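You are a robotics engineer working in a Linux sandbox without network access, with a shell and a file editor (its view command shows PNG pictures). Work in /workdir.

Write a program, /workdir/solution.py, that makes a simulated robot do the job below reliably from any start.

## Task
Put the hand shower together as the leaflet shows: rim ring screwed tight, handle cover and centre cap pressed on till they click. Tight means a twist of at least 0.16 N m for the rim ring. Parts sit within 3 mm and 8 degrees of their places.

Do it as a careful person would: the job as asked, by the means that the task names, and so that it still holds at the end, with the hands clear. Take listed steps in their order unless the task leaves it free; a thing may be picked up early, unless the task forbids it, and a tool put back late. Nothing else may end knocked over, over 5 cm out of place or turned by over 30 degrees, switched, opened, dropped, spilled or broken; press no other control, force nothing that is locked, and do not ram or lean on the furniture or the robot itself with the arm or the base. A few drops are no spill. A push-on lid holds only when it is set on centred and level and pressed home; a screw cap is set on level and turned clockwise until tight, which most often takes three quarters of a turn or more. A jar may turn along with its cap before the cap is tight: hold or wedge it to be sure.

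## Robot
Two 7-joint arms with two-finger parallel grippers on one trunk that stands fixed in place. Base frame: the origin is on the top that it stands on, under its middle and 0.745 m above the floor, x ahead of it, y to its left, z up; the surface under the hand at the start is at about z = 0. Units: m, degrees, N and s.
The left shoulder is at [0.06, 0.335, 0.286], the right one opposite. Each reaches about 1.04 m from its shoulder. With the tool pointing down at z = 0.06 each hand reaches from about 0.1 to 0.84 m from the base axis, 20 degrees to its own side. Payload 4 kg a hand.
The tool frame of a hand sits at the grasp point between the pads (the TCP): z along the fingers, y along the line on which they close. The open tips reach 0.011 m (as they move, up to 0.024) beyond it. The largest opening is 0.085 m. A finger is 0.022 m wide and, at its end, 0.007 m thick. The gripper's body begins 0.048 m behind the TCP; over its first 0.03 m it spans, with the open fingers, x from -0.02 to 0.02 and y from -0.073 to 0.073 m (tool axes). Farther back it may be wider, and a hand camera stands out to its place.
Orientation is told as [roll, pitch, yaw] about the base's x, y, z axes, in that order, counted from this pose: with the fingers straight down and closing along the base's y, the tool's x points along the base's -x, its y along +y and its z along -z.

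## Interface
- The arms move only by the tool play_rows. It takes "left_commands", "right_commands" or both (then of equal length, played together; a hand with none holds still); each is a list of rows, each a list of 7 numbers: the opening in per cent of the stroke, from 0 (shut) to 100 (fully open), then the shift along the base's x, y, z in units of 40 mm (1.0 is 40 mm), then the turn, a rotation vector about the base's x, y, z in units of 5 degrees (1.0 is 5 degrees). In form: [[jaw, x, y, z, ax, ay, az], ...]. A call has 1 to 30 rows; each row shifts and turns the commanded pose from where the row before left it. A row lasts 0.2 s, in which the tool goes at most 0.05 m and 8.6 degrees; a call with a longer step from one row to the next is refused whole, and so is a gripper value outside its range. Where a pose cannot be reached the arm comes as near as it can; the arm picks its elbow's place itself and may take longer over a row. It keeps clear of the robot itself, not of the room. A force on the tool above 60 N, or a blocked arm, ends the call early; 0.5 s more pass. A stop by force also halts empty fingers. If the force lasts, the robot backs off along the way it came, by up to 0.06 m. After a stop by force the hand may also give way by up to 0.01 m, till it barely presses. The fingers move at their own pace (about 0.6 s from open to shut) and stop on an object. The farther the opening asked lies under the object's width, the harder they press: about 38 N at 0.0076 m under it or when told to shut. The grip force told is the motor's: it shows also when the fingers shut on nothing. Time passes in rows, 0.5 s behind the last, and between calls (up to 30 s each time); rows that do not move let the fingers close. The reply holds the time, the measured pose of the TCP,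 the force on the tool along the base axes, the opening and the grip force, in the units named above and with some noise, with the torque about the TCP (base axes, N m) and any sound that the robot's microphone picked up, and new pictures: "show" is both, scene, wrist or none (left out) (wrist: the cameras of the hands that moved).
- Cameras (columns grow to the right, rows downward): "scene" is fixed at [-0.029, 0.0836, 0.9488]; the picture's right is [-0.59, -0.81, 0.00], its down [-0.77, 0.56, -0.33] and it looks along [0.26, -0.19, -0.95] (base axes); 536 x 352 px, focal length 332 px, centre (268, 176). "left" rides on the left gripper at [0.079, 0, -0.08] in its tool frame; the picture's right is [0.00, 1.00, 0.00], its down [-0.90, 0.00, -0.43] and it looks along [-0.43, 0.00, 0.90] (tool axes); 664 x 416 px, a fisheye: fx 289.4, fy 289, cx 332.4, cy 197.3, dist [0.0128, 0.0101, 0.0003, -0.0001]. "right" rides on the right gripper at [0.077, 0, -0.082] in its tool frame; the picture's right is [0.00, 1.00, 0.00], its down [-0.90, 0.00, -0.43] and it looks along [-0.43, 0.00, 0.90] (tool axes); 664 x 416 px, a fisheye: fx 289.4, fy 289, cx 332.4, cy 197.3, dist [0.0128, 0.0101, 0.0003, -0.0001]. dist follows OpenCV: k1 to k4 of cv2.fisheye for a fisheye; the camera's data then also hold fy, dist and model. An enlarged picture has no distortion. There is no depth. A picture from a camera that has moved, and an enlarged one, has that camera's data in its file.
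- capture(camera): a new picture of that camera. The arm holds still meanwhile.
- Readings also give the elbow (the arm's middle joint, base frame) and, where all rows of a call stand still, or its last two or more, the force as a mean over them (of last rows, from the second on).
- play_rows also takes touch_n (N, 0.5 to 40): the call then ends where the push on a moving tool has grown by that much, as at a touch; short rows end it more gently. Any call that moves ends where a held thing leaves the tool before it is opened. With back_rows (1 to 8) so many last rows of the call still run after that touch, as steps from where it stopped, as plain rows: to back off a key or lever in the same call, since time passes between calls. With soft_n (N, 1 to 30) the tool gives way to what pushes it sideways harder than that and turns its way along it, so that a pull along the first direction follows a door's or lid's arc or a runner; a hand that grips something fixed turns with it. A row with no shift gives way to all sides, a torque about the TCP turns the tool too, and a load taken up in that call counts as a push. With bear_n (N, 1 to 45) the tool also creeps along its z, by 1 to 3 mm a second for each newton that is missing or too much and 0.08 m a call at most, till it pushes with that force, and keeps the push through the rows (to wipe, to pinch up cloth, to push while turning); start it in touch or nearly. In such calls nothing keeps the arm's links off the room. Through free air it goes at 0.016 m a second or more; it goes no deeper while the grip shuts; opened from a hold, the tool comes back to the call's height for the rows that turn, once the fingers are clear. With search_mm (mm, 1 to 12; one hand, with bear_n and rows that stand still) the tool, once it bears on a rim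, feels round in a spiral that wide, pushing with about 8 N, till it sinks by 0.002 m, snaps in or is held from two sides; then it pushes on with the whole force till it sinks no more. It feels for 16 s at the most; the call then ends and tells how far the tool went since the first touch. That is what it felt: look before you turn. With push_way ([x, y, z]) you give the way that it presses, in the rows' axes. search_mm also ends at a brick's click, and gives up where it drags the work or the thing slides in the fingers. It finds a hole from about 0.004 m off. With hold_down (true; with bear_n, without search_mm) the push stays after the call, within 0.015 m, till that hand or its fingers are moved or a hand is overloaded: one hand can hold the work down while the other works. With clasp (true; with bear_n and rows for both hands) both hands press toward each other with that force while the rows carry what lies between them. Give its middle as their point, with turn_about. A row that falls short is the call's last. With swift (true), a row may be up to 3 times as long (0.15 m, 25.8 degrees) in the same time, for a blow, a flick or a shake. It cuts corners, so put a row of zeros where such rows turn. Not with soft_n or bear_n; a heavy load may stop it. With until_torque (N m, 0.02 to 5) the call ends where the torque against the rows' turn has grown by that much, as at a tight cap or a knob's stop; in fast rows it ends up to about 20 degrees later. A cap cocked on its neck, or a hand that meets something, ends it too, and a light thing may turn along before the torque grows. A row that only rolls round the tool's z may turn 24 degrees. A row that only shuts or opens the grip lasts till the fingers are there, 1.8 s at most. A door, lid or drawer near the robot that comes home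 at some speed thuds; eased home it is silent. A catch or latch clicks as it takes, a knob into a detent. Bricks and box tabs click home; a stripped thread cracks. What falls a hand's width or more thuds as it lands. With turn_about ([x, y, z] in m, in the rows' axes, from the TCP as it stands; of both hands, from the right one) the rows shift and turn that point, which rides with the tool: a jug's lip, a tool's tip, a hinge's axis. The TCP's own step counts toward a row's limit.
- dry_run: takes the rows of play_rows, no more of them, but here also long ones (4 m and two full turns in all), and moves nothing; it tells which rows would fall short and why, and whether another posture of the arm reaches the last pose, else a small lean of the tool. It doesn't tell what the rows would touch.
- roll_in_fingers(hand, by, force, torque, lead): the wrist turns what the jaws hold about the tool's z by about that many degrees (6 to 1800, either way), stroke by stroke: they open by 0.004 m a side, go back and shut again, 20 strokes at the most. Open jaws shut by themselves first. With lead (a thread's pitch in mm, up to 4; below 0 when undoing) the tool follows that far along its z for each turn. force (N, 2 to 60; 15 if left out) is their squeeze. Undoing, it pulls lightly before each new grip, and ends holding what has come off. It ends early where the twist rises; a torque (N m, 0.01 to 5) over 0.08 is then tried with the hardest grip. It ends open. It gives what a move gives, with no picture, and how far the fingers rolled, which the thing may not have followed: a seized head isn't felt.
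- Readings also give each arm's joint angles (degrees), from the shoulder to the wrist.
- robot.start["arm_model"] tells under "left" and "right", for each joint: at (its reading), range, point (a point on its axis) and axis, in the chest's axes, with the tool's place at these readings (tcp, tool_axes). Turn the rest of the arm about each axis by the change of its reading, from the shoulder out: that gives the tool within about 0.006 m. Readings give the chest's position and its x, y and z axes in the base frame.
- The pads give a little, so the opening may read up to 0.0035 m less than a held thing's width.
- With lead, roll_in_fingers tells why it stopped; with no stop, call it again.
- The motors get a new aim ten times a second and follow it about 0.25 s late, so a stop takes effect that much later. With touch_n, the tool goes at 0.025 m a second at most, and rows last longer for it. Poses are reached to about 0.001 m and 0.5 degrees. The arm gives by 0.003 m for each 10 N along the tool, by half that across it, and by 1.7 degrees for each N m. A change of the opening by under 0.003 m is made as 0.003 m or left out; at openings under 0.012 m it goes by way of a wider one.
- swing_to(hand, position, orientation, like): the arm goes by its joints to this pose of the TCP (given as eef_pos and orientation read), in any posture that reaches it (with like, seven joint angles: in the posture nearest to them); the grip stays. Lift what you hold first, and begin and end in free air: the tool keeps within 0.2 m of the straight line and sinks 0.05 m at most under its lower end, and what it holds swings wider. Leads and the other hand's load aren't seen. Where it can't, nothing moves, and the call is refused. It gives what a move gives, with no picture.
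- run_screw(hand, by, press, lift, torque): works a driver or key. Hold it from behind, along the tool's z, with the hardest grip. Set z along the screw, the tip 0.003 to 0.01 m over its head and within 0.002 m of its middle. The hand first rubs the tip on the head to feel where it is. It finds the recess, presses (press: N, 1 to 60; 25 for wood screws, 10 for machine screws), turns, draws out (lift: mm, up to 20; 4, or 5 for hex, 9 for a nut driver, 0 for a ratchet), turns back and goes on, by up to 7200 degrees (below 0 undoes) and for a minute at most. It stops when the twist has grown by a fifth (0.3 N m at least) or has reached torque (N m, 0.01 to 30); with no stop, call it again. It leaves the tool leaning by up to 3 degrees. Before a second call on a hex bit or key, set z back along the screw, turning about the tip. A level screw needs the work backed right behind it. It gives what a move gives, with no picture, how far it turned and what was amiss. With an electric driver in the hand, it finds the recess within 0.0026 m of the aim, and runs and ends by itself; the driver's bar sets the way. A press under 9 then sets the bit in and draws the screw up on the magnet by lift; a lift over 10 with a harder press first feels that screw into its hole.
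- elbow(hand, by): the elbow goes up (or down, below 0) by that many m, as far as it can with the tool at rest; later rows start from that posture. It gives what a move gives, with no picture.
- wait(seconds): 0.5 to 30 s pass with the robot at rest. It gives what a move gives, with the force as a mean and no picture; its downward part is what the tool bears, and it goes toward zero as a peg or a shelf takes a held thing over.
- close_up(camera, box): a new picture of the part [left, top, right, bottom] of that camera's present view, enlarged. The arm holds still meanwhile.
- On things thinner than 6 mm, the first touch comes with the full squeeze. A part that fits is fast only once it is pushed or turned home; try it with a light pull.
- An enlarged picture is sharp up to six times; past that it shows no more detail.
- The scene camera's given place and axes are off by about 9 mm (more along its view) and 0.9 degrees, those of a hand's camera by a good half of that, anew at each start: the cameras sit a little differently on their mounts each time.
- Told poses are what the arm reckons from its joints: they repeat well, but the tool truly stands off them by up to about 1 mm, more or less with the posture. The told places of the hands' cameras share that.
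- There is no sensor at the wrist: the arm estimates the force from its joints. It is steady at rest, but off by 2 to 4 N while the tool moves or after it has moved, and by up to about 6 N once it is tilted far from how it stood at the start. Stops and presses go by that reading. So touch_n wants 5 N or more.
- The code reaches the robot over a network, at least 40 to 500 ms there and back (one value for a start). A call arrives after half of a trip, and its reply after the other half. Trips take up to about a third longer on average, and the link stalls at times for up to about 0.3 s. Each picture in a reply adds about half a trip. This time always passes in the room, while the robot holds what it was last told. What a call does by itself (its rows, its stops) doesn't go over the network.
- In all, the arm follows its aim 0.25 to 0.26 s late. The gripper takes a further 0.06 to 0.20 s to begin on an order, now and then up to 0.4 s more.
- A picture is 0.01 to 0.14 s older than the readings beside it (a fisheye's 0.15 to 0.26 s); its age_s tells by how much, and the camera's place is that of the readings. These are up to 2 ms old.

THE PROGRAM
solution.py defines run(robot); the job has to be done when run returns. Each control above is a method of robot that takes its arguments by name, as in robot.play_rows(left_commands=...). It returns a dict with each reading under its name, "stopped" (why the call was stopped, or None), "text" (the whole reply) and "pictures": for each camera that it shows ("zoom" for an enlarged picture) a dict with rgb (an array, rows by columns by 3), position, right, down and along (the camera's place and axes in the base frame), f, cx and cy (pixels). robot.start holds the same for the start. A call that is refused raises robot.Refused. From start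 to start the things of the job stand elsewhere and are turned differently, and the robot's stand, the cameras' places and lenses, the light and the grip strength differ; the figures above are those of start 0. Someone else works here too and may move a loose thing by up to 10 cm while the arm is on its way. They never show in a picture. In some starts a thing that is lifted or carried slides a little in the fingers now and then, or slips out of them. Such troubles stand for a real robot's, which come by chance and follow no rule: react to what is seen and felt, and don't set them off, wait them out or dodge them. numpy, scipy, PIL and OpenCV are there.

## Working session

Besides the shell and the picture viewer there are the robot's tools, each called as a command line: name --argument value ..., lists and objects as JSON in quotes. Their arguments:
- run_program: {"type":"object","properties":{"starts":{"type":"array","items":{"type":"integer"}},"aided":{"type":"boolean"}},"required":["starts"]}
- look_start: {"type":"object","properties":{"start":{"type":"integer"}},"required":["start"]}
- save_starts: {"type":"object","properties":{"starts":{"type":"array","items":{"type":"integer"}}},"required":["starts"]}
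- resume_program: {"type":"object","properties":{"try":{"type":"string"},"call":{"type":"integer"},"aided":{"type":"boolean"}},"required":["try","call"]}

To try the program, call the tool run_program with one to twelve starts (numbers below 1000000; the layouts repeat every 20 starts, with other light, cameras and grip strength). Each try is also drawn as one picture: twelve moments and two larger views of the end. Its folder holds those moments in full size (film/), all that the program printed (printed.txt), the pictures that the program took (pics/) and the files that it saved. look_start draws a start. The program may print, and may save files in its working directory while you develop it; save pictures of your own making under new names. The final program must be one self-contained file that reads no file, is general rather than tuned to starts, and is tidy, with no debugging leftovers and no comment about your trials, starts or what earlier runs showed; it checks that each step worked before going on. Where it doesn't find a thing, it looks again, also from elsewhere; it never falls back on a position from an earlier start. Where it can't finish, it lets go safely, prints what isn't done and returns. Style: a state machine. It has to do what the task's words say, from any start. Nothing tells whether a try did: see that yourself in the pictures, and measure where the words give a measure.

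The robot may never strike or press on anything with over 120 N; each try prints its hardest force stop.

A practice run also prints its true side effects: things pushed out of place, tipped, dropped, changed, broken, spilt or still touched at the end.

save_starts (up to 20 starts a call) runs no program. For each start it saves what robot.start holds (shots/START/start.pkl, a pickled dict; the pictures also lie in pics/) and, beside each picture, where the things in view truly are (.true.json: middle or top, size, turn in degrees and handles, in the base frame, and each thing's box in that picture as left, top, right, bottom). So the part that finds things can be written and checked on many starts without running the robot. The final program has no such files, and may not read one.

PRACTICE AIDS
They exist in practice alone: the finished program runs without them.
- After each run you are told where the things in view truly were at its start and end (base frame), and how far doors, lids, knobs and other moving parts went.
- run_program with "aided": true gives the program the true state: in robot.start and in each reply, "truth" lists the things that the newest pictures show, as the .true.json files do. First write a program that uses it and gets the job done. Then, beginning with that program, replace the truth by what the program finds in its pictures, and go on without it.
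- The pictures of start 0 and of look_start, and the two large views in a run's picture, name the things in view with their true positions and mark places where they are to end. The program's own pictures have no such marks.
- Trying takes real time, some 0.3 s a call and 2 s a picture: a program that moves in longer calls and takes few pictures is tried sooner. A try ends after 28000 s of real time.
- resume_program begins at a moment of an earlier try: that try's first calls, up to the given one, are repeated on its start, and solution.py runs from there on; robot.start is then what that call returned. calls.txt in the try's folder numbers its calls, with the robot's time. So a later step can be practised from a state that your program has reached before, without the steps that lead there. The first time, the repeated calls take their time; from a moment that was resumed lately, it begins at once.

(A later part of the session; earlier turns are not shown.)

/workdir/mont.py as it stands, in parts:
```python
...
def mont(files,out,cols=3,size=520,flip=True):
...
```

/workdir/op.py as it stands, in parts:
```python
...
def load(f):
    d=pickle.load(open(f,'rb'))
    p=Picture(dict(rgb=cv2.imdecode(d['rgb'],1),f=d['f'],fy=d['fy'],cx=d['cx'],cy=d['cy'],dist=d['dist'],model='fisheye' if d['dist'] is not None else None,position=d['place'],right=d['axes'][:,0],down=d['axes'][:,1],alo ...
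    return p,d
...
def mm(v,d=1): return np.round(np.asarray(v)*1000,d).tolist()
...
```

```bash
cd /workdir && sed -n 300,560p src/70_job.py; cat src/90_dev.py; cat op.py; cat exp/base.py; cat exp.sh
```

```text
        self.go(z=40 * MM + tip, step=6 * MM)
        shift = -4.5 * MM * way(outward)
        self.lying[SEAL] = turned(Pose.flat(middle + shift, STAND_TOP), [8.0], at(way(outward - 90), 0.0))[0]
        grasp.xy = grasp.xy + shift
        return State.PICK

    def pick(self):
        hand, kind, grasp, pose = self.hand, self.kind, self.grasp, self.lying[self.kind]
        pinch = kind is SEAL
        self.blocked.append(grasp)
        self.go(grasp.xy, hand.aim[2], grasp.heading, gap=grasp.opening)
        hand.arrive(grasp.xy, max(grasp.tips + 16 * MM, 32 * MM) + tip_length(grasp.opening))
        level = grasp.tips + tip_length(grasp.width)
        if hand.lower(level - 3 * MM * pinch, 2 * MM) and hand.place[2] > level:
            if hand.tips > max(grasp.tips, BOARD_TOP * (pose.tilt > 10)) + 3 * MM:
                raise Trouble('the fingers met something on their way down')
            hand.move(z=hand.aim[2] + tip_length(grasp.width) - tip_length(grasp.opening))
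        hand.grip(0.0)
        if abs(hand.gap - grasp.width) > min(4 * MM, grasp.width / 2):
            raise Trouble('the fingers did not close on it')
        self.blocked.pop()
        middle = hand.tool.local(pose.centre)
        middle[1] = np.sign(middle[1]) * SEAL_WALL_RADIUS * pinch
        self.held = Pose(middle, hand.turn.inv() * pose.turn if pose.tilt > LEVEL else Rotation.identity())
        self.held_gap = hand.gap
        self.refuted, self.handled, self.fastened = [], True, False
        del self.lying[kind]
        if kind is RING and self.on_seat(pose):
            hand.screw(-1080.0)
        self.go(z=hand.aim[2] + 27 * MM, step=0.01, rest=1)
        self.rise()
        return State.ALIGN if pose.tilt <= LEVEL and np.isfinite(self.seat_strain(hand)) else State.SET_ASIDE

    def free_spot(self):
        """A clear place on the board for this hand, and also for one that reaches the seat."""
        hand, board, obstacles = self.hand, self.board, self.obstacles()
        standing = obstacles[obstacles[:, 3] > BOARD_TOP + MM]
        radius = max(self.kind.size[0] * MM / 2, 0.042 * (self.kind is SEAL), 0.025)
        placer, options = self.placer(), []
        for u, v in product(range(-260, 261, 10), range(-100, 101, 10)):
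            xy = board.xy(u, v)
            room = min((np.linalg.norm(standing[:, :2] - xy, axis=1) - standing[:, 2]).min(),
                       0.3 - abs(u) * MM, 0.135 - abs(v) * MM) - radius
            cost = crowding(room - 18 * MM) + 10 * np.linalg.norm(xy - hand.place[:2])
            cost += sum(4 * strain(other, xy, other.azimuth(xy)) for other in (hand, placer))
            options.append((cost, xy))
        return min(options, key=lambda option: option[0])[1]

    def set_aside(self):
        """Lays the held part level on a clear place of the board, to be taken anew."""
        hand, kind, held = self.hand, self.kind, self.held
        spot, obstacles = self.free_spot(), self.obstacles()
        width = SEAL_WALL if kind is SEAL else kind.size[1] * MM

        def placed(heading):
            return Grasp(spot - about_z(heading).apply(held.centre)[:2], heading, BOARD_TOP + MM, width)

        grasp = min(map(placed, range(0, 360, 15)), key=lambda g: crowding(g.clearance(obstacles)) + 3 * sum(
            min(strain(other, g.xy, g.heading), 1.0 + 99.0 * (other is hand)) for other in self.hands))
        self.go(grasp.xy, TRAVEL_Z, grasp.heading)
        sag = kind.size[0] * MM / 2 * np.sin(np.radians(held.tilt)) + kind.size[2] * MM / 2
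        level = BOARD_TOP + max(sag - held.centre[2], tip_length(hand.gap))
        self.go(z=level + 22 * MM, step=0.015)
        hand.lower(BOARD_TOP + tip_length(hand.gap) - 3 * MM, 2 * MM)
        if hand.place[2] > level + 7 * MM:
            self.taken += stones(Pose.flat(spot, 0.0), (0, 0), (0, 0), 20, 30)
            raise Trouble('the place for it is taken')
        self.held = None
        self.lying[kind] = Pose.flat(spot, BOARD_TOP + kind.size[2] * MM / 2, grasp.heading)
        self.rise(grasp.opening)
        return State.APPROACH

    def find_seat(self):
        """Looks past the held part at the place where it belongs, and renews the body's pose."""
        hand, kind, heading = self.hand, self.kind, self.seat_heading(self.hand)
        self.look_from(self.seat.centre[:2] - (0.072 if kind.long else 0.055) * way(heading), TRAVEL_Z, heading)
        if kind.long:
            guess = Pose(at(self.seat.centre, WALL_TOP), self.body.turn)
            picture = hand.view(guess.centre, 0.058)
            rough = sweep([picture], CHANNEL, turned(guess, np.arange(-2, 2.1, 0.5)), 5, 0.3)
            rough = Pose(guess.carry(np.clip(guess.local(rough.centre), [-MM, -1, 0], [MM, 1, 0])), rough.turn)
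            sighting = settle([picture], CHANNEL, rough, (1, 1, 0, 0, 0, 1), (1.2, 0.7, 0.5), guess.turn)
        else:
            picture = hand.view(self.body.centre, 0.042)
            rough = sweep([picture], self.cup_shape, [self.body], 8, 0.3)
            sighting = settle([picture], self.cup_shape, rough, (1, 1, 0, 0, 0, 0), (0.5, 0.4))
        if sighting.support < 0.4:
            self.body = None
            raise Trouble('the shower body is not where it was')
        self.body = Pose(at(sighting.pose.xy(-CHANNEL_ON_BODY[0] * kind.long, 0), RIM_TOP), sighting.pose.turn)

    def feel_held(self):
        """Measures how the part sits in the fingers. Returns whether it is level and held deep enough."""
        hand, kind = self.hand, self.kind
        guess = Pose(hand.tool.carry(self.held.centre), hand.turn)
        picture = hand.view(guess.centre, kind.size[0] * MM / 2 + 0.012)
        slopes = turned(guess, (0, -8, 8, -16, 16), hand.turn.apply([0.0, 1.0, 0.0]))
        rough = sweep([picture], kind.shape, [p for s in slopes for p in along_sight(picture, s, (0, -3, 3, 6, 9))], 8, 0.8)
        free = settle([picture], kind.shape, rough, (2, 2, 3, 3 * (kind is SEAL), 6, 2 * kind.long), frame=hand.turn)
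        if free.support < 0.6 * kind.sure:
            return False
        pose = free.pose
        sight = pose.centre - picture.place
        drop = guess.centre[2] - pose.centre[2]
        if abs(drop) < 2 * MM and pose.tilt < 3:
            pose = Pose.flat(pose.centre + 0.5 * sight * drop / sight[2], pose.centre[2] + 0.5 * drop, pose.yaw)
            pose = settle([picture], kind.shape, pose, (1, 1, 0, 0, 0, kind.long), (0.6, 0.5)).pose
        self.held = Pose(hand.tool.local(pose.centre), hand.turn.inv() * pose.turn)
        return pose.tilt < (3.5 if kind.long else 5) and pose.centre[2] + kind.size[2] * MM / 2 > hand.tips + 2 * MM

    def align(self):
        """Carries the part to the body, and measures both."""
        self.find_seat()
        return State.INSERT if self.feel_held() else State.SET_ASIDE

    def insert(self):
        """Lowers the part into its place, feeling for the way in if it catches."""
        hand, kind, seat, held = self.hand, self.kind, self.seat, self.held
        heading = hand.heading
        if kind.long:
            heading += wrap(2 * (seat.yaw - held.yaw - heading)) / 2
        xy = seat.centre[:2] - about_z(heading).apply(held.centre)[:2]
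        self.go(xy, TRAVEL_Z, heading)
        hand.snapped = False
        hand.arrive(xy, (kind.entry + 3) * MM - held.centre[2])
        self.confirm_hold()
        bottom = max((kind.seat - 3) * MM - held.centre[2], hand.aim[2] - 30 * MM)
        hand.lower(bottom)
        self.confirm_hold()
        if hand.place[2] + held.centre[2] > kind.entered * MM:
            hand.move(rest=2, bear_n=20.0 if kind is CAP else 10.0, search_mm=3.0)
            hand.resync()
            self.confirm_hold()
        if hand.place[2] + held.centre[2] > kind.entered * MM:
            self.misses += 1
            raise Trouble('it does not go in')
        if kind is RING:
            return State.TIGHTEN
        self.held, self.fastened = None, hand.snapped and kind in (COVER, CAP)
        self.rise(hand.gap + 10 * MM)
        return State.PRESS if kind in (COVER, CAP) and not self.fastened else State.CHECK

    def tighten(self):
        """Screws the ring down till its twist rises, and rises again at once."""
        hand, self.held = self.hand, None
        for _ in range(4):
            if hand.screw(1080.0) < 30 and 'twist' in hand.text:
                self.fastened = True
                self.rise()
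                return State.CHECK
        raise Trouble('it does not get tight')

    def feel_top(self):
        """Lowers the fingertips onto the part in its place. Returns how much too high they stop."""
        hand, kind, xy = self.hand, self.kind, self.seat.centre[:2]
        tip = tip_length(kind.probe * MM)
        top = (kind.seat + kind.size[2] / 2) * MM + tip
        self.go(xy, TRAVEL_Z, self.seat_heading(hand), gap=kind.probe * MM, rest=2)
        hand.arrive(xy, 70 * MM + tip)
        for force in (TOUCH, 2 * TOUCH):
            if not hand.lower(top - 4 * MM, 2 * MM, force) or hand.place[2] < top + SEATED:
                break
        return hand.place[2] - top

    def press(self):
        """Presses the part home with the shut fingers, harder step by step, till it snaps."""
        hand = self.hand
        hand.snapped = False
        if -SEATED < self.feel_top() < 3 * SEATED:
            idle, limit = hand.push, hand.aim[2] - 25 * MM
            while not hand.snapped and hand.push - idle < 50 and hand.aim[2] > limit:
                if hand.move(z=hand.aim[2] - (3.0 if hand.push - idle < 35 else 1.2) * MM, step=1.5 * MM, rest=1):
                    break
        self.fastened = hand.snapped
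        self.rise()
        if not self.fastened:
            raise Trouble('it does not click')
        return State.CHECK

    def check(self):
        """Feels whether the part sits at its height, and is fastened if it has to be."""
        kind = self.kind
        self.use(self.placer())
        if kind is SEAL:
            return State.CHECK_SEAL
        excess = self.feel_top()
        self.rise()
        if excess < -SEATED:
            raise Trouble('it is not in its place')
        if excess > SEATED or (kind is RING and not self.fastened):
            self.lying[kind] = Pose(self.seat.centre + [0.0, 0.0, excess], self.seat.turn)
            raise Trouble('it does not sit right')
        if kind in (COVER, CAP) and not self.fastened:
            return State.PRESS
        return self.next_part()

    def check_seal(self):
        """Looks whether the seal lies round the cup. If one side has caught on the rim, the fingers spread it off."""
        hand, seat = self.hand, self.seat
        heading = self.seat_heading(hand)
        self.look_from(seat.centre[:2] - 0.06 * way(heading), TRAVEL_Z, heading, gap=STROKE)
        pose = self.inspect(seat)
        if pose is None:
            raise Trouble('it is not in its place')
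        offset = pose.centre - seat.centre
        if np.linalg.norm(offset) < SEATED and pose.tilt <= LEVEL:
            return self.next_part()
        self.misses += 1
        if self.misses % 4 == 0 or not self.on_seat(pose):
            self.lying[SEAL] = pose
            raise Trouble('it does not sit right')
        across = bearing(pose.up if pose.tilt > LEVEL else offset) + 90
        heading = min((across, across + 180), key=lambda h: abs(hand.roll(seat.centre, h)))
        self.go(seat.centre[:2], TRAVEL_Z, heading, gap=11 * MM, rest=2)
        hand.arrive(seat.centre[:2], 66 * MM + tip_length(11 * MM))
        hand.lower(47 * MM + tip_length(11 * MM))
        hand.move(z=hand.aim[2] - 1.5 * MM, gap=38 * MM, rest=3)
        self.rise(20 * MM)
        return State.CHECK_SEAL

    def next_part(self):
        self.todo.pop(0)
        self.begin_part()
        return State.APPROACH if self.todo else State.FINISH

    def recover(self):
        """Gets clear, and goes on from what the hand holds."""
        hand = self.hand
        if not self.holding():
            self.held = None
            if hand.gap < STROKE - 20 * MM and not hand.parked:
                hand.grip(hand.gap + 10 * MM)
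        self.rise()
        if self.body is None:
            return State.FIND_BOARD
        if self.held is not None:
            return State.ALIGN if self.misses % 2 else State.SET_ASIDE
        return State.APPROACH

    def finish(self):
        """Lets go of anything that is held, clears the hands away and tells what is not done."""
        for step in (self.rise, self.set_aside, self.hand.park):
            try:
                if step != self.set_aside or (self.holding() and self.body is not None):
                    step()
            except (Trouble, self.robot.Refused) as trouble:
                print(trouble)
        print('Not done: ' + ', '.join(kind.name for kind in self.todo) if self.todo else 'The hand shower is assembled.')


def run(robot):
    Job(robot).run()


# ======== development hooks
import pickle as _pk
_LOG=open('log.txt','w'); _N=[0]; _J=[None]; _T={}; _CLK=[0]; _CALLS=[0]
def _log(*a): print(f'[{_CALLS[0]} {_CLK[0]:.0f}s]',*a,file=_LOG,flush=True)
def _mm(v,d=1): return np.round(np.asarray(v)*1000,d).tolist()
class _Robot:
    def __init__(s,r): s._r=r; s.start=r.start; s.Refused=r.Refused
    def __getattr__(s,n):
        f=getattr(s._r,n)
        def g(**k):
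            r=f(**k); _CALLS[0]+=1; _CLK[0]=r.get('clock',_CLK[0])
            for t in r.get('truth') or []: _T[t['name']]=t
            extra=[l for l in r['text'].split('\n') if not re.match(r'(clock|left_|right_|chest|picture|scene|left|right|zoom|truth)',l) and l.strip()]
            if n not in('capture','close_up') and (extra or r['stopped']): _log('   ',n,{a:b for a,b in k.items() if 'commands' not in a and a not in('like',)},'->',' | '.join(extra)[:330])
            return r
        return g
_settle=settle
def settle(pictures,shape,start,*a,**k):
    s=_settle(pictures,shape,start,*a,**k); _LAST.append((pictures,shape,s)); return s
_LAST=[]
def _dump(tag):
    seen={}
    for pictures,shape,s in _LAST:
        for p in pictures: seen[id(p)]=(p,shape,s)
    for p,shape,s in seen.values():
        if type(p) is not Picture: continue
        im=np.ascontiguousarray(p.rgb[...,::-1].copy())
        for e in shape:
            for q in traced(p,e,s.pose)[1]:
                if abs(q).max()<1e4: cv2.circle(im,(int(q[0]*8),int(q[1]*8)),7,(0,255,255),-1,cv2.LINE_AA,3)
        _N[0]+=1; cv2.imwrite(f'o{_N[0]:03d}_{tag}.jpg',im)
        _pk.dump(dict(rgb=cv2.imencode('.png',p.rgb)[1],f=p.f,fy=p.fy,cx=p.cx,cy=p.cy,dist=p.dist,place=p.place,axes=p.axes,tint=p.tint,centre=s.pose.centre,quat=s.pose.turn.as_quat(),truth=dict(_T),tool=(_J[0].hand.place,_J[0].hand.turn.as_quat(),_J[0].hand.gap)),open(f'o{_N[0]:03d}_{tag}.pkl','wb')) if KEEP else None
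    for pictures,shape,s in _LAST[-3:]:
        _log(f'      fit {tag} o{_N[0]:03d} c={_mm(s.pose.centre)} tilt={s.pose.tilt:.1f} yaw={s.pose.yaw:.1f} sup={s.support:.2f}')
    _LAST.clear()
def _truth(k):
    t=_T.get(k.name); return '' if not t else f"TRUE {_mm(t.get('centre',[0,0,0]),0)} tilt {t['tilt']} yaw {t['yaw']}"
def _hook(name):
    f=getattr(Job,name)
    def g(s,*a,**k):
        _J[0]=s; kind=s.todo[0] if s.todo else CAP; r=None
        try:
            r=f(s,*a,**k); return r
        except Exception as e:
            r=f'!! {e}'; raise
        finally:
            if name=='calibrate': del _LAST[:-1]
            _dump(name+'_'+kind.name.split()[0]+kind.name.split()[1][0]); h=s.hand; x=''
            if name=='calibrate' and h.mount is not None: x=f'mount {_mm(h.mount[:3])} {np.round(np.degrees(h.mount[3:]),2).tolist()}'
            if name=='approach' and s.grasp: x=f'grasp {s.grasp.hand.side} hd {s.grasp.heading:.0f} tips {s.grasp.tips*1000:.1f} cost {s.grasp.cost:.1f}'
            if name in('pick','feel_held') and s.held: x=f'held {_mm(s.held.centre)} tilt {s.held.tilt:.1f} yaw {s.held.yaw:.1f}'
            if name=='survey': x=str({k.name[:6]:_mm(p.centre[:2],0) for k,p in s.lying.items()})
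            if name=='feel_top' and isinstance(r,float): r=round(r*1000,1)
            if name=='find_seat' and s.body: x=f'seat {_mm(s.seat.centre)}'
            _log(f"{name} {kind.name} -> {getattr(r,'name',r) if not isinstance(r,Pose) else 'pose'} | {h.side[0]} {_mm(h.place)} hd {h.heading:.0f} gap {h.gap*1000:.1f} {x} {_truth(kind)}")
    setattr(Job,name,g)
for _n in [s.name.lower() for s in State]+['calibrate','find_seat','feel_held','feel_top']:
    if _n!='align': _hook(_n)
_lower=Hand.lower
def _lw(s,z,*a):
    p=s.place.copy(); r=_lower(s,z,*a); j=_J[0]
    _log(f'      lower from {_mm(p)} to {z*1000:.1f}: touch={r} at {_mm(s.place)} tips {s.tips*1000:.1f}'+(f' part z {(s.place[2]+j.held.centre[2])*1000:.1f}' if j and j.held else '')); return r
Hand.lower=_lw
KEEP=True
def run(robot):
    j=Job(_Robot(robot)); j.todo=j.todo[FIRST:]; j.run()
FIRST=0
import pickle,glob,re as _re
exec(''.join(open(f).read() for f in sorted(glob.glob('/workdir/src/[1-6]0_*.py'))))
def load(f):
    d=pickle.load(open(f,'rb'))
    p=Picture(dict(rgb=cv2.imdecode(d['rgb'],1),f=d['f'],fy=d['fy'],cx=d['cx'],cy=d['cy'],dist=d['dist'],model='fisheye' if d['dist'] is not None else None,position=d['place'],right=d['axes'][:,0],down=d['axes'][:,1],along=d['axes'][:,2]),None,d['tint'])
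    return p,d
def kind_of(f):
    tag=f.split('_')[-1][:-4]
    return next(k for k in PARTS if k.name.split()[0]+k.name.split()[1][0]==tag)
def mm(v,d=1): return np.round(np.asarray(v)*1000,d).tolist()
def draw(p,shape,pose,col=(0,255,255),im=None):
    im=np.ascontiguousarray(p.rgb[...,::-1].copy()) if im is None else im
    for e in shape:
        for q in traced(p,e,pose)[1]:
            if abs(q).max()<1e4: cv2.circle(im,(int(q[0]*8),int(q[1]*8)),7,col,-1,cv2.LINE_AA,3)
    return im

T={}
class R_:
    def __init__(s,r): s._r=r; s.start=r.start; s.Refused=r.Refused; s.last=r.start
    def __getattr__(s,n):
        f=getattr(s._r,n)
        def g(**k):
            r=f(**k)
            if 'left_eef_pos' in r: s.last=r
            for t in r.get('truth') or []: T[t['name']]=t
            return r
        return g
def mm(v,d=1): return np.round(np.asarray(v)*1000,d).tolist()
def st(h,tag,name='rim seal',ref=(0,0)):
    t=T[name]; r=h.robot.last
    print(f"  {tag}: p={mm(h.place-at(ref,0))} tips={h.tips*1000:.1f} gap={h.gap*1000:.1f} ff={r[h.side+'_finger_force']} F={r[h.side+'_contact_force']} | {mm(np.array(t['centre'])-at(ref,0),0)} tilt {t['tilt']}",'LEFT' if 'left the tool' in r['text'] else ('STOP' if r['stopped'] else ''))
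def setup(robot,name='rim seal'):
    robot=R_(robot)
    for t in robot.start.get('truth') or []: T[t['name']]=t
    hands=[Hand(robot,'left'),Hand(robot,'right')]
    for h in hands: h.move(h.within(h.aim,far=.6),HIGH_Z)
    if name not in T:
        hands[1].park(); hands[0].swing(np.array([.3,-.05]),20.); robot.capture(camera='left')
    P=np.array(T[name]['centre'])
    h=min(hands,key=lambda h: strain(h,P,h.azimuth(P))+abs(h.span(P)-.45)*5)
    next(o for o in hands if o is not h).park()
    h.swing(h.within(P,far=.6),h.azimuth(P)); h.move(P[:2],.105,h.azimuth(P),rest=2); robot.capture(camera=h.side)
    return robot,h
def seal(): return np.array(T['rim seal']['centre']),T['rim seal']['tilt']
def best_hd(h,xy,hd): return min((hd,hd+180),key=lambda a:abs(h.roll(xy,a)))
def wall_pinch(h,xy,hd,floor):
    h.move(z=.075); h.move(xy,.075,hd,gap=.016); h.arrive(xy,floor+.012+tip_length(.016))
    h.lower(floor-.003+tip_length(.016),.002); h.grip(0.)
    ok=h.gap>.002
    h.move(z=h.aim[2]+.03,step=.01,rest=1); return ok and h.gap>.002
def reset(h,S):
    "seal back on the stand"
    for k in range(8):
        c,tilt=seal(); off=c[:2]-S
        if np.linalg.norm(off)<.002 and tilt<3 and c[2]<.023: return True
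        if c[2]<.016 and tilt<3:
            hd=h.azimuth(c); side=np.sign(way(hd+90)@off)
            if not wall_pinch(h,c[:2]+side*.0271*way(hd+90),hd,.012): st(h,'flat pinch failed',ref=S); continue
            c,tilt=seal(); xy=h.place[:2]+S-c[:2]; h.move(xy); h.arrive(xy,.06); h.lower(.04); h.grip(.014); h.move(z=.08,rest=1); continue
        low=bearing(off); xy=c[:2]-.0271*np.cos(np.radians(tilt))*way(low)
        ok=wall_pinch(h,xy,best_hd(h,xy,low+90),.022); st(h,f'high pinch {ok}',ref=S)
        if ok:
            c,tilt=seal(); spot=S+SPOT[0]; h.move(h.place[:2]+spot-c[:2]); h.move(z=.055); h.lower(.03,.002); h.grip(.016); h.move(z=.075,rest=1); st(h,'aside',ref=spot)
    return False
SPOT=[None]
def find_spot(S):
    b=T['hand shower board']; B=Pose.flat(b['centre'][:2],0,b['yaw'])
    if way(b['yaw']+90)@B.centre[:2]<0: B=Pose.flat(B.centre,0,b['yaw']+180)
    obs=[(np.array(t['centre'][:2]),max(t['size'][:2])/2) for n,t in T.items() if n not in('hand shower board','hand shower leaflet') and 'size' in t]
    c=[B.xy(u,v) for u in range(-250,-60,10) for v in range(-85,86,10)]
    SPOT[0]=max(c,key=lambda p:min(.065,min(np.linalg.norm(p-o)-r for o,r in obs))-.01*np.linalg.norm(p-S))-S
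def put_down(h,S):
    c,tilt=seal(); spot=S+SPOT[0]; h.move(h.place[:2]+spot-c[:2]); h.move(z=.055); h.lower(.03,.002); h.grip(.068); h.move(z=.075,rest=1)
#!/bin/sh
cd /workdir
cat src/[1-6]0_*.py exp/base.py exp/$1.py > solution.py && python3 -m py_compile solution.py
```

```bash
cd /workdir && sed -i "s/(clock|left_|right_|chest|picture|scene|left|right|zoom|truth)/(clock|left_|right_|chest|picture|scene|left|right|zoom|truth|stops so far)/" src/90_dev.py && cat mont.py && ls runs | tail -20 && ls runs/030_start24/*feel_held_centrec.pkl runs/030_start21/*centrec.pkl | head -40; ls runs/*/*centrec.pkl | wc -l
```

```text
import sys,cv2,numpy as np
def mont(files,out,cols=3,size=520,flip=True):
    ims=[]
    for f in files:
        i=cv2.imread(f) if isinstance(f,str) else f
        if flip: i=i[::-1,::-1]
        s=size/max(i.shape[:2]); i=cv2.resize(i,None,fx=s,fy=s,interpolation=cv2.INTER_AREA if s<1 else cv2.INTER_CUBIC)
        i=np.ascontiguousarray(i)
        if isinstance(f,str): cv2.putText(i,f.split('/')[-1][:-4],(4,14),0,0.45,(0,255,255),1)
        ims.append(i)
    h=max(i.shape[0] for i in ims); w=max(i.shape[1] for i in ims)
    ims=[cv2.copyMakeBorder(i,0,h-i.shape[0],0,w-i.shape[1],0) for i in ims]
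    while len(ims)%cols: ims.append(np.zeros_like(ims[0]))
    cv2.imwrite(out,np.vstack([np.hstack(ims[r:r+cols]) for r in range(0,len(ims),cols)]))
if __name__=='__main__':
    mont(sys.argv[4:],'/workdir/v/'+sys.argv[1]+'.png',int(sys.argv[2]),int(sys.argv[3]))
022_start1
023_start1
024_start1
025_start20
025_start21
026_start22
026_start23
026_start24
026_start25
026_start28
026_start32
026_start33
026_start36
027_start21
027_start24
028_start21
028_start24
029_start24
030_start21
030_start24
runs/030_start21/o035_approach_centrec.pkl
runs/030_start21/o036_find_seat_centrec.pkl
runs/030_start21/o037_feel_held_centrec.pkl
runs/030_start21/o038_approach_centrec.pkl
runs/030_start21/o039_approach_centrec.pkl
runs/030_start21/o040_approach_centrec.pkl
runs/030_start21/o041_approach_centrec.pkl
runs/030_start24/o039_feel_held_centrec.pkl
runs/030_start24/o042_feel_held_centrec.pkl
runs/030_start24/o045_feel_held_centrec.pkl
runs/030_start24/o048_feel_held_centrec.pkl
runs/030_start24/o051_feel_held_centrec.pkl
runs/030_start24/o054_feel_held_centrec.pkl
runs/030_start24/o057_feel_held_centrec.pkl
runs/030_start24/o060_feel_held_centrec.pkl
runs/030_start24/o063_feel_held_centrec.pkl
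runs/030_start24/o066_feel_held_centrec.pkl
runs/030_start24/o069_feel_held_centrec.pkl
runs/030_start24/o072_feel_held_centrec.pkl
runs/030_start24/o075_feel_held_centrec.pkl
runs/030_start24/o078_feel_held_centrec.pkl
runs/030_start24/o081_feel_held_centrec.pkl
runs/030_start24/o084_feel_held_centrec.pkl
runs/030_start24/o087_feel_held_centrec.pkl
runs/030_start24/o090_feel_held_centrec.pkl
runs/030_start24/o093_feel_held_centrec.pkl
runs/030_start24/o096_feel_held_centrec.pkl
runs/030_start24/o099_feel_held_centrec.pkl
runs/030_start24/o102_feel_held_centrec.pkl
runs/030_start24/o105_feel_held_centrec.pkl
runs/030_start24/o108_feel_held_centrec.pkl
runs/030_start24/o111_feel_held_centrec.pkl
runs/030_start24/o114_feel_held_centrec.pkl
runs/030_start24/o117_feel_held_centrec.pkl
runs/030_start24/o120_feel_held_centrec.pkl
runs/030_start24/o123_feel_held_centrec.pkl
runs/030_start24/o126_feel_held_centrec.pkl
runs/030_start24/o129_feel_held_centrec.pkl
runs/030_start24/o132_feel_held_centrec.pkl
runs/030_start24/o135_feel_held_centrec.pkl
121
```

```bash
cd /workdir && cat > t12.py <<'E'
from op import *
import mont
fs=['runs/030_start21/o035_approach_centrec.pkl','runs/030_start21/o037_feel_held_centrec.pkl','runs/030_start24/o037_approach_centrec.pkl','runs/030_start24/o039_feel_held_centrec.pkl','runs/030_start24/o042_feel_held_centrec.pkl','runs/030_start21/o038_approach_centrec.pkl']
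import os
ims=[]
for f in fs:
    if not os.path.exists(f): print('no',f); continue
    p,d=load(f)
    t=d['truth'].get('centre cap')
    print(f,p.rgb.shape,mm(d['centre']),t and (mm(t['centre']),t['tilt'],t['size']),mm(d['tool'][0]),d['tool'][2])
    im=np.clip(255*(p.rgb[...,::-1]/255.)**0.7,0,255).astype(np.uint8)
    ims.append(im)
mont.mont(ims,'v/cap.png',3,560)
E
python3 t12.py
```

```text
runs/030_start21/o035_approach_centrec.pkl (664, 664, 3) [491.6, -165.9, 18.0] ([491.0, -166.0, 18.0], 0, [0.018, 0.018, 0.012]) [492.9, -165.4, 104.9] 0.0848
runs/030_start21/o037_feel_held_centrec.pkl (664, 664, 3) [271.7, -121.0, 76.7] ([275.0, -122.0, 83.0], 0, [0.018, 0.018, 0.012]) [275.6, -122.2, 104.9] 0.0176
runs/030_start24/o037_approach_centrec.pkl (664, 664, 3) [393.3, -108.1, 18.0] ([394.0, -107.0, 18.0], 0, [0.018, 0.018, 0.012]) [393.5, -108.2, 105.0] 0.0853
runs/030_start24/o039_feel_held_centrec.pkl (664, 664, 3) [282.3, -156.8, 77.9] ([281.0, -158.0, 84.0], 0, [0.018, 0.018, 0.012]) [279.8, -158.9, 104.5] 0.0181
runs/030_start24/o042_feel_held_centrec.pkl (664, 664, 3) [288.3, -162.5, 76.9] ([286.0, -165.0, 84.0], 0, [0.018, 0.018, 0.012]) [285.3, -165.9, 105.2] 0.0176
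runs/030_start21/o038_approach_centrec.pkl (664, 664, 3) [665.1, -250.7, 49.8] ([342.0, -124.0, 55.0], 90, [0.018, 0.018, 0.012]) [602.2, -245.9, 115.2] 0.0848
```

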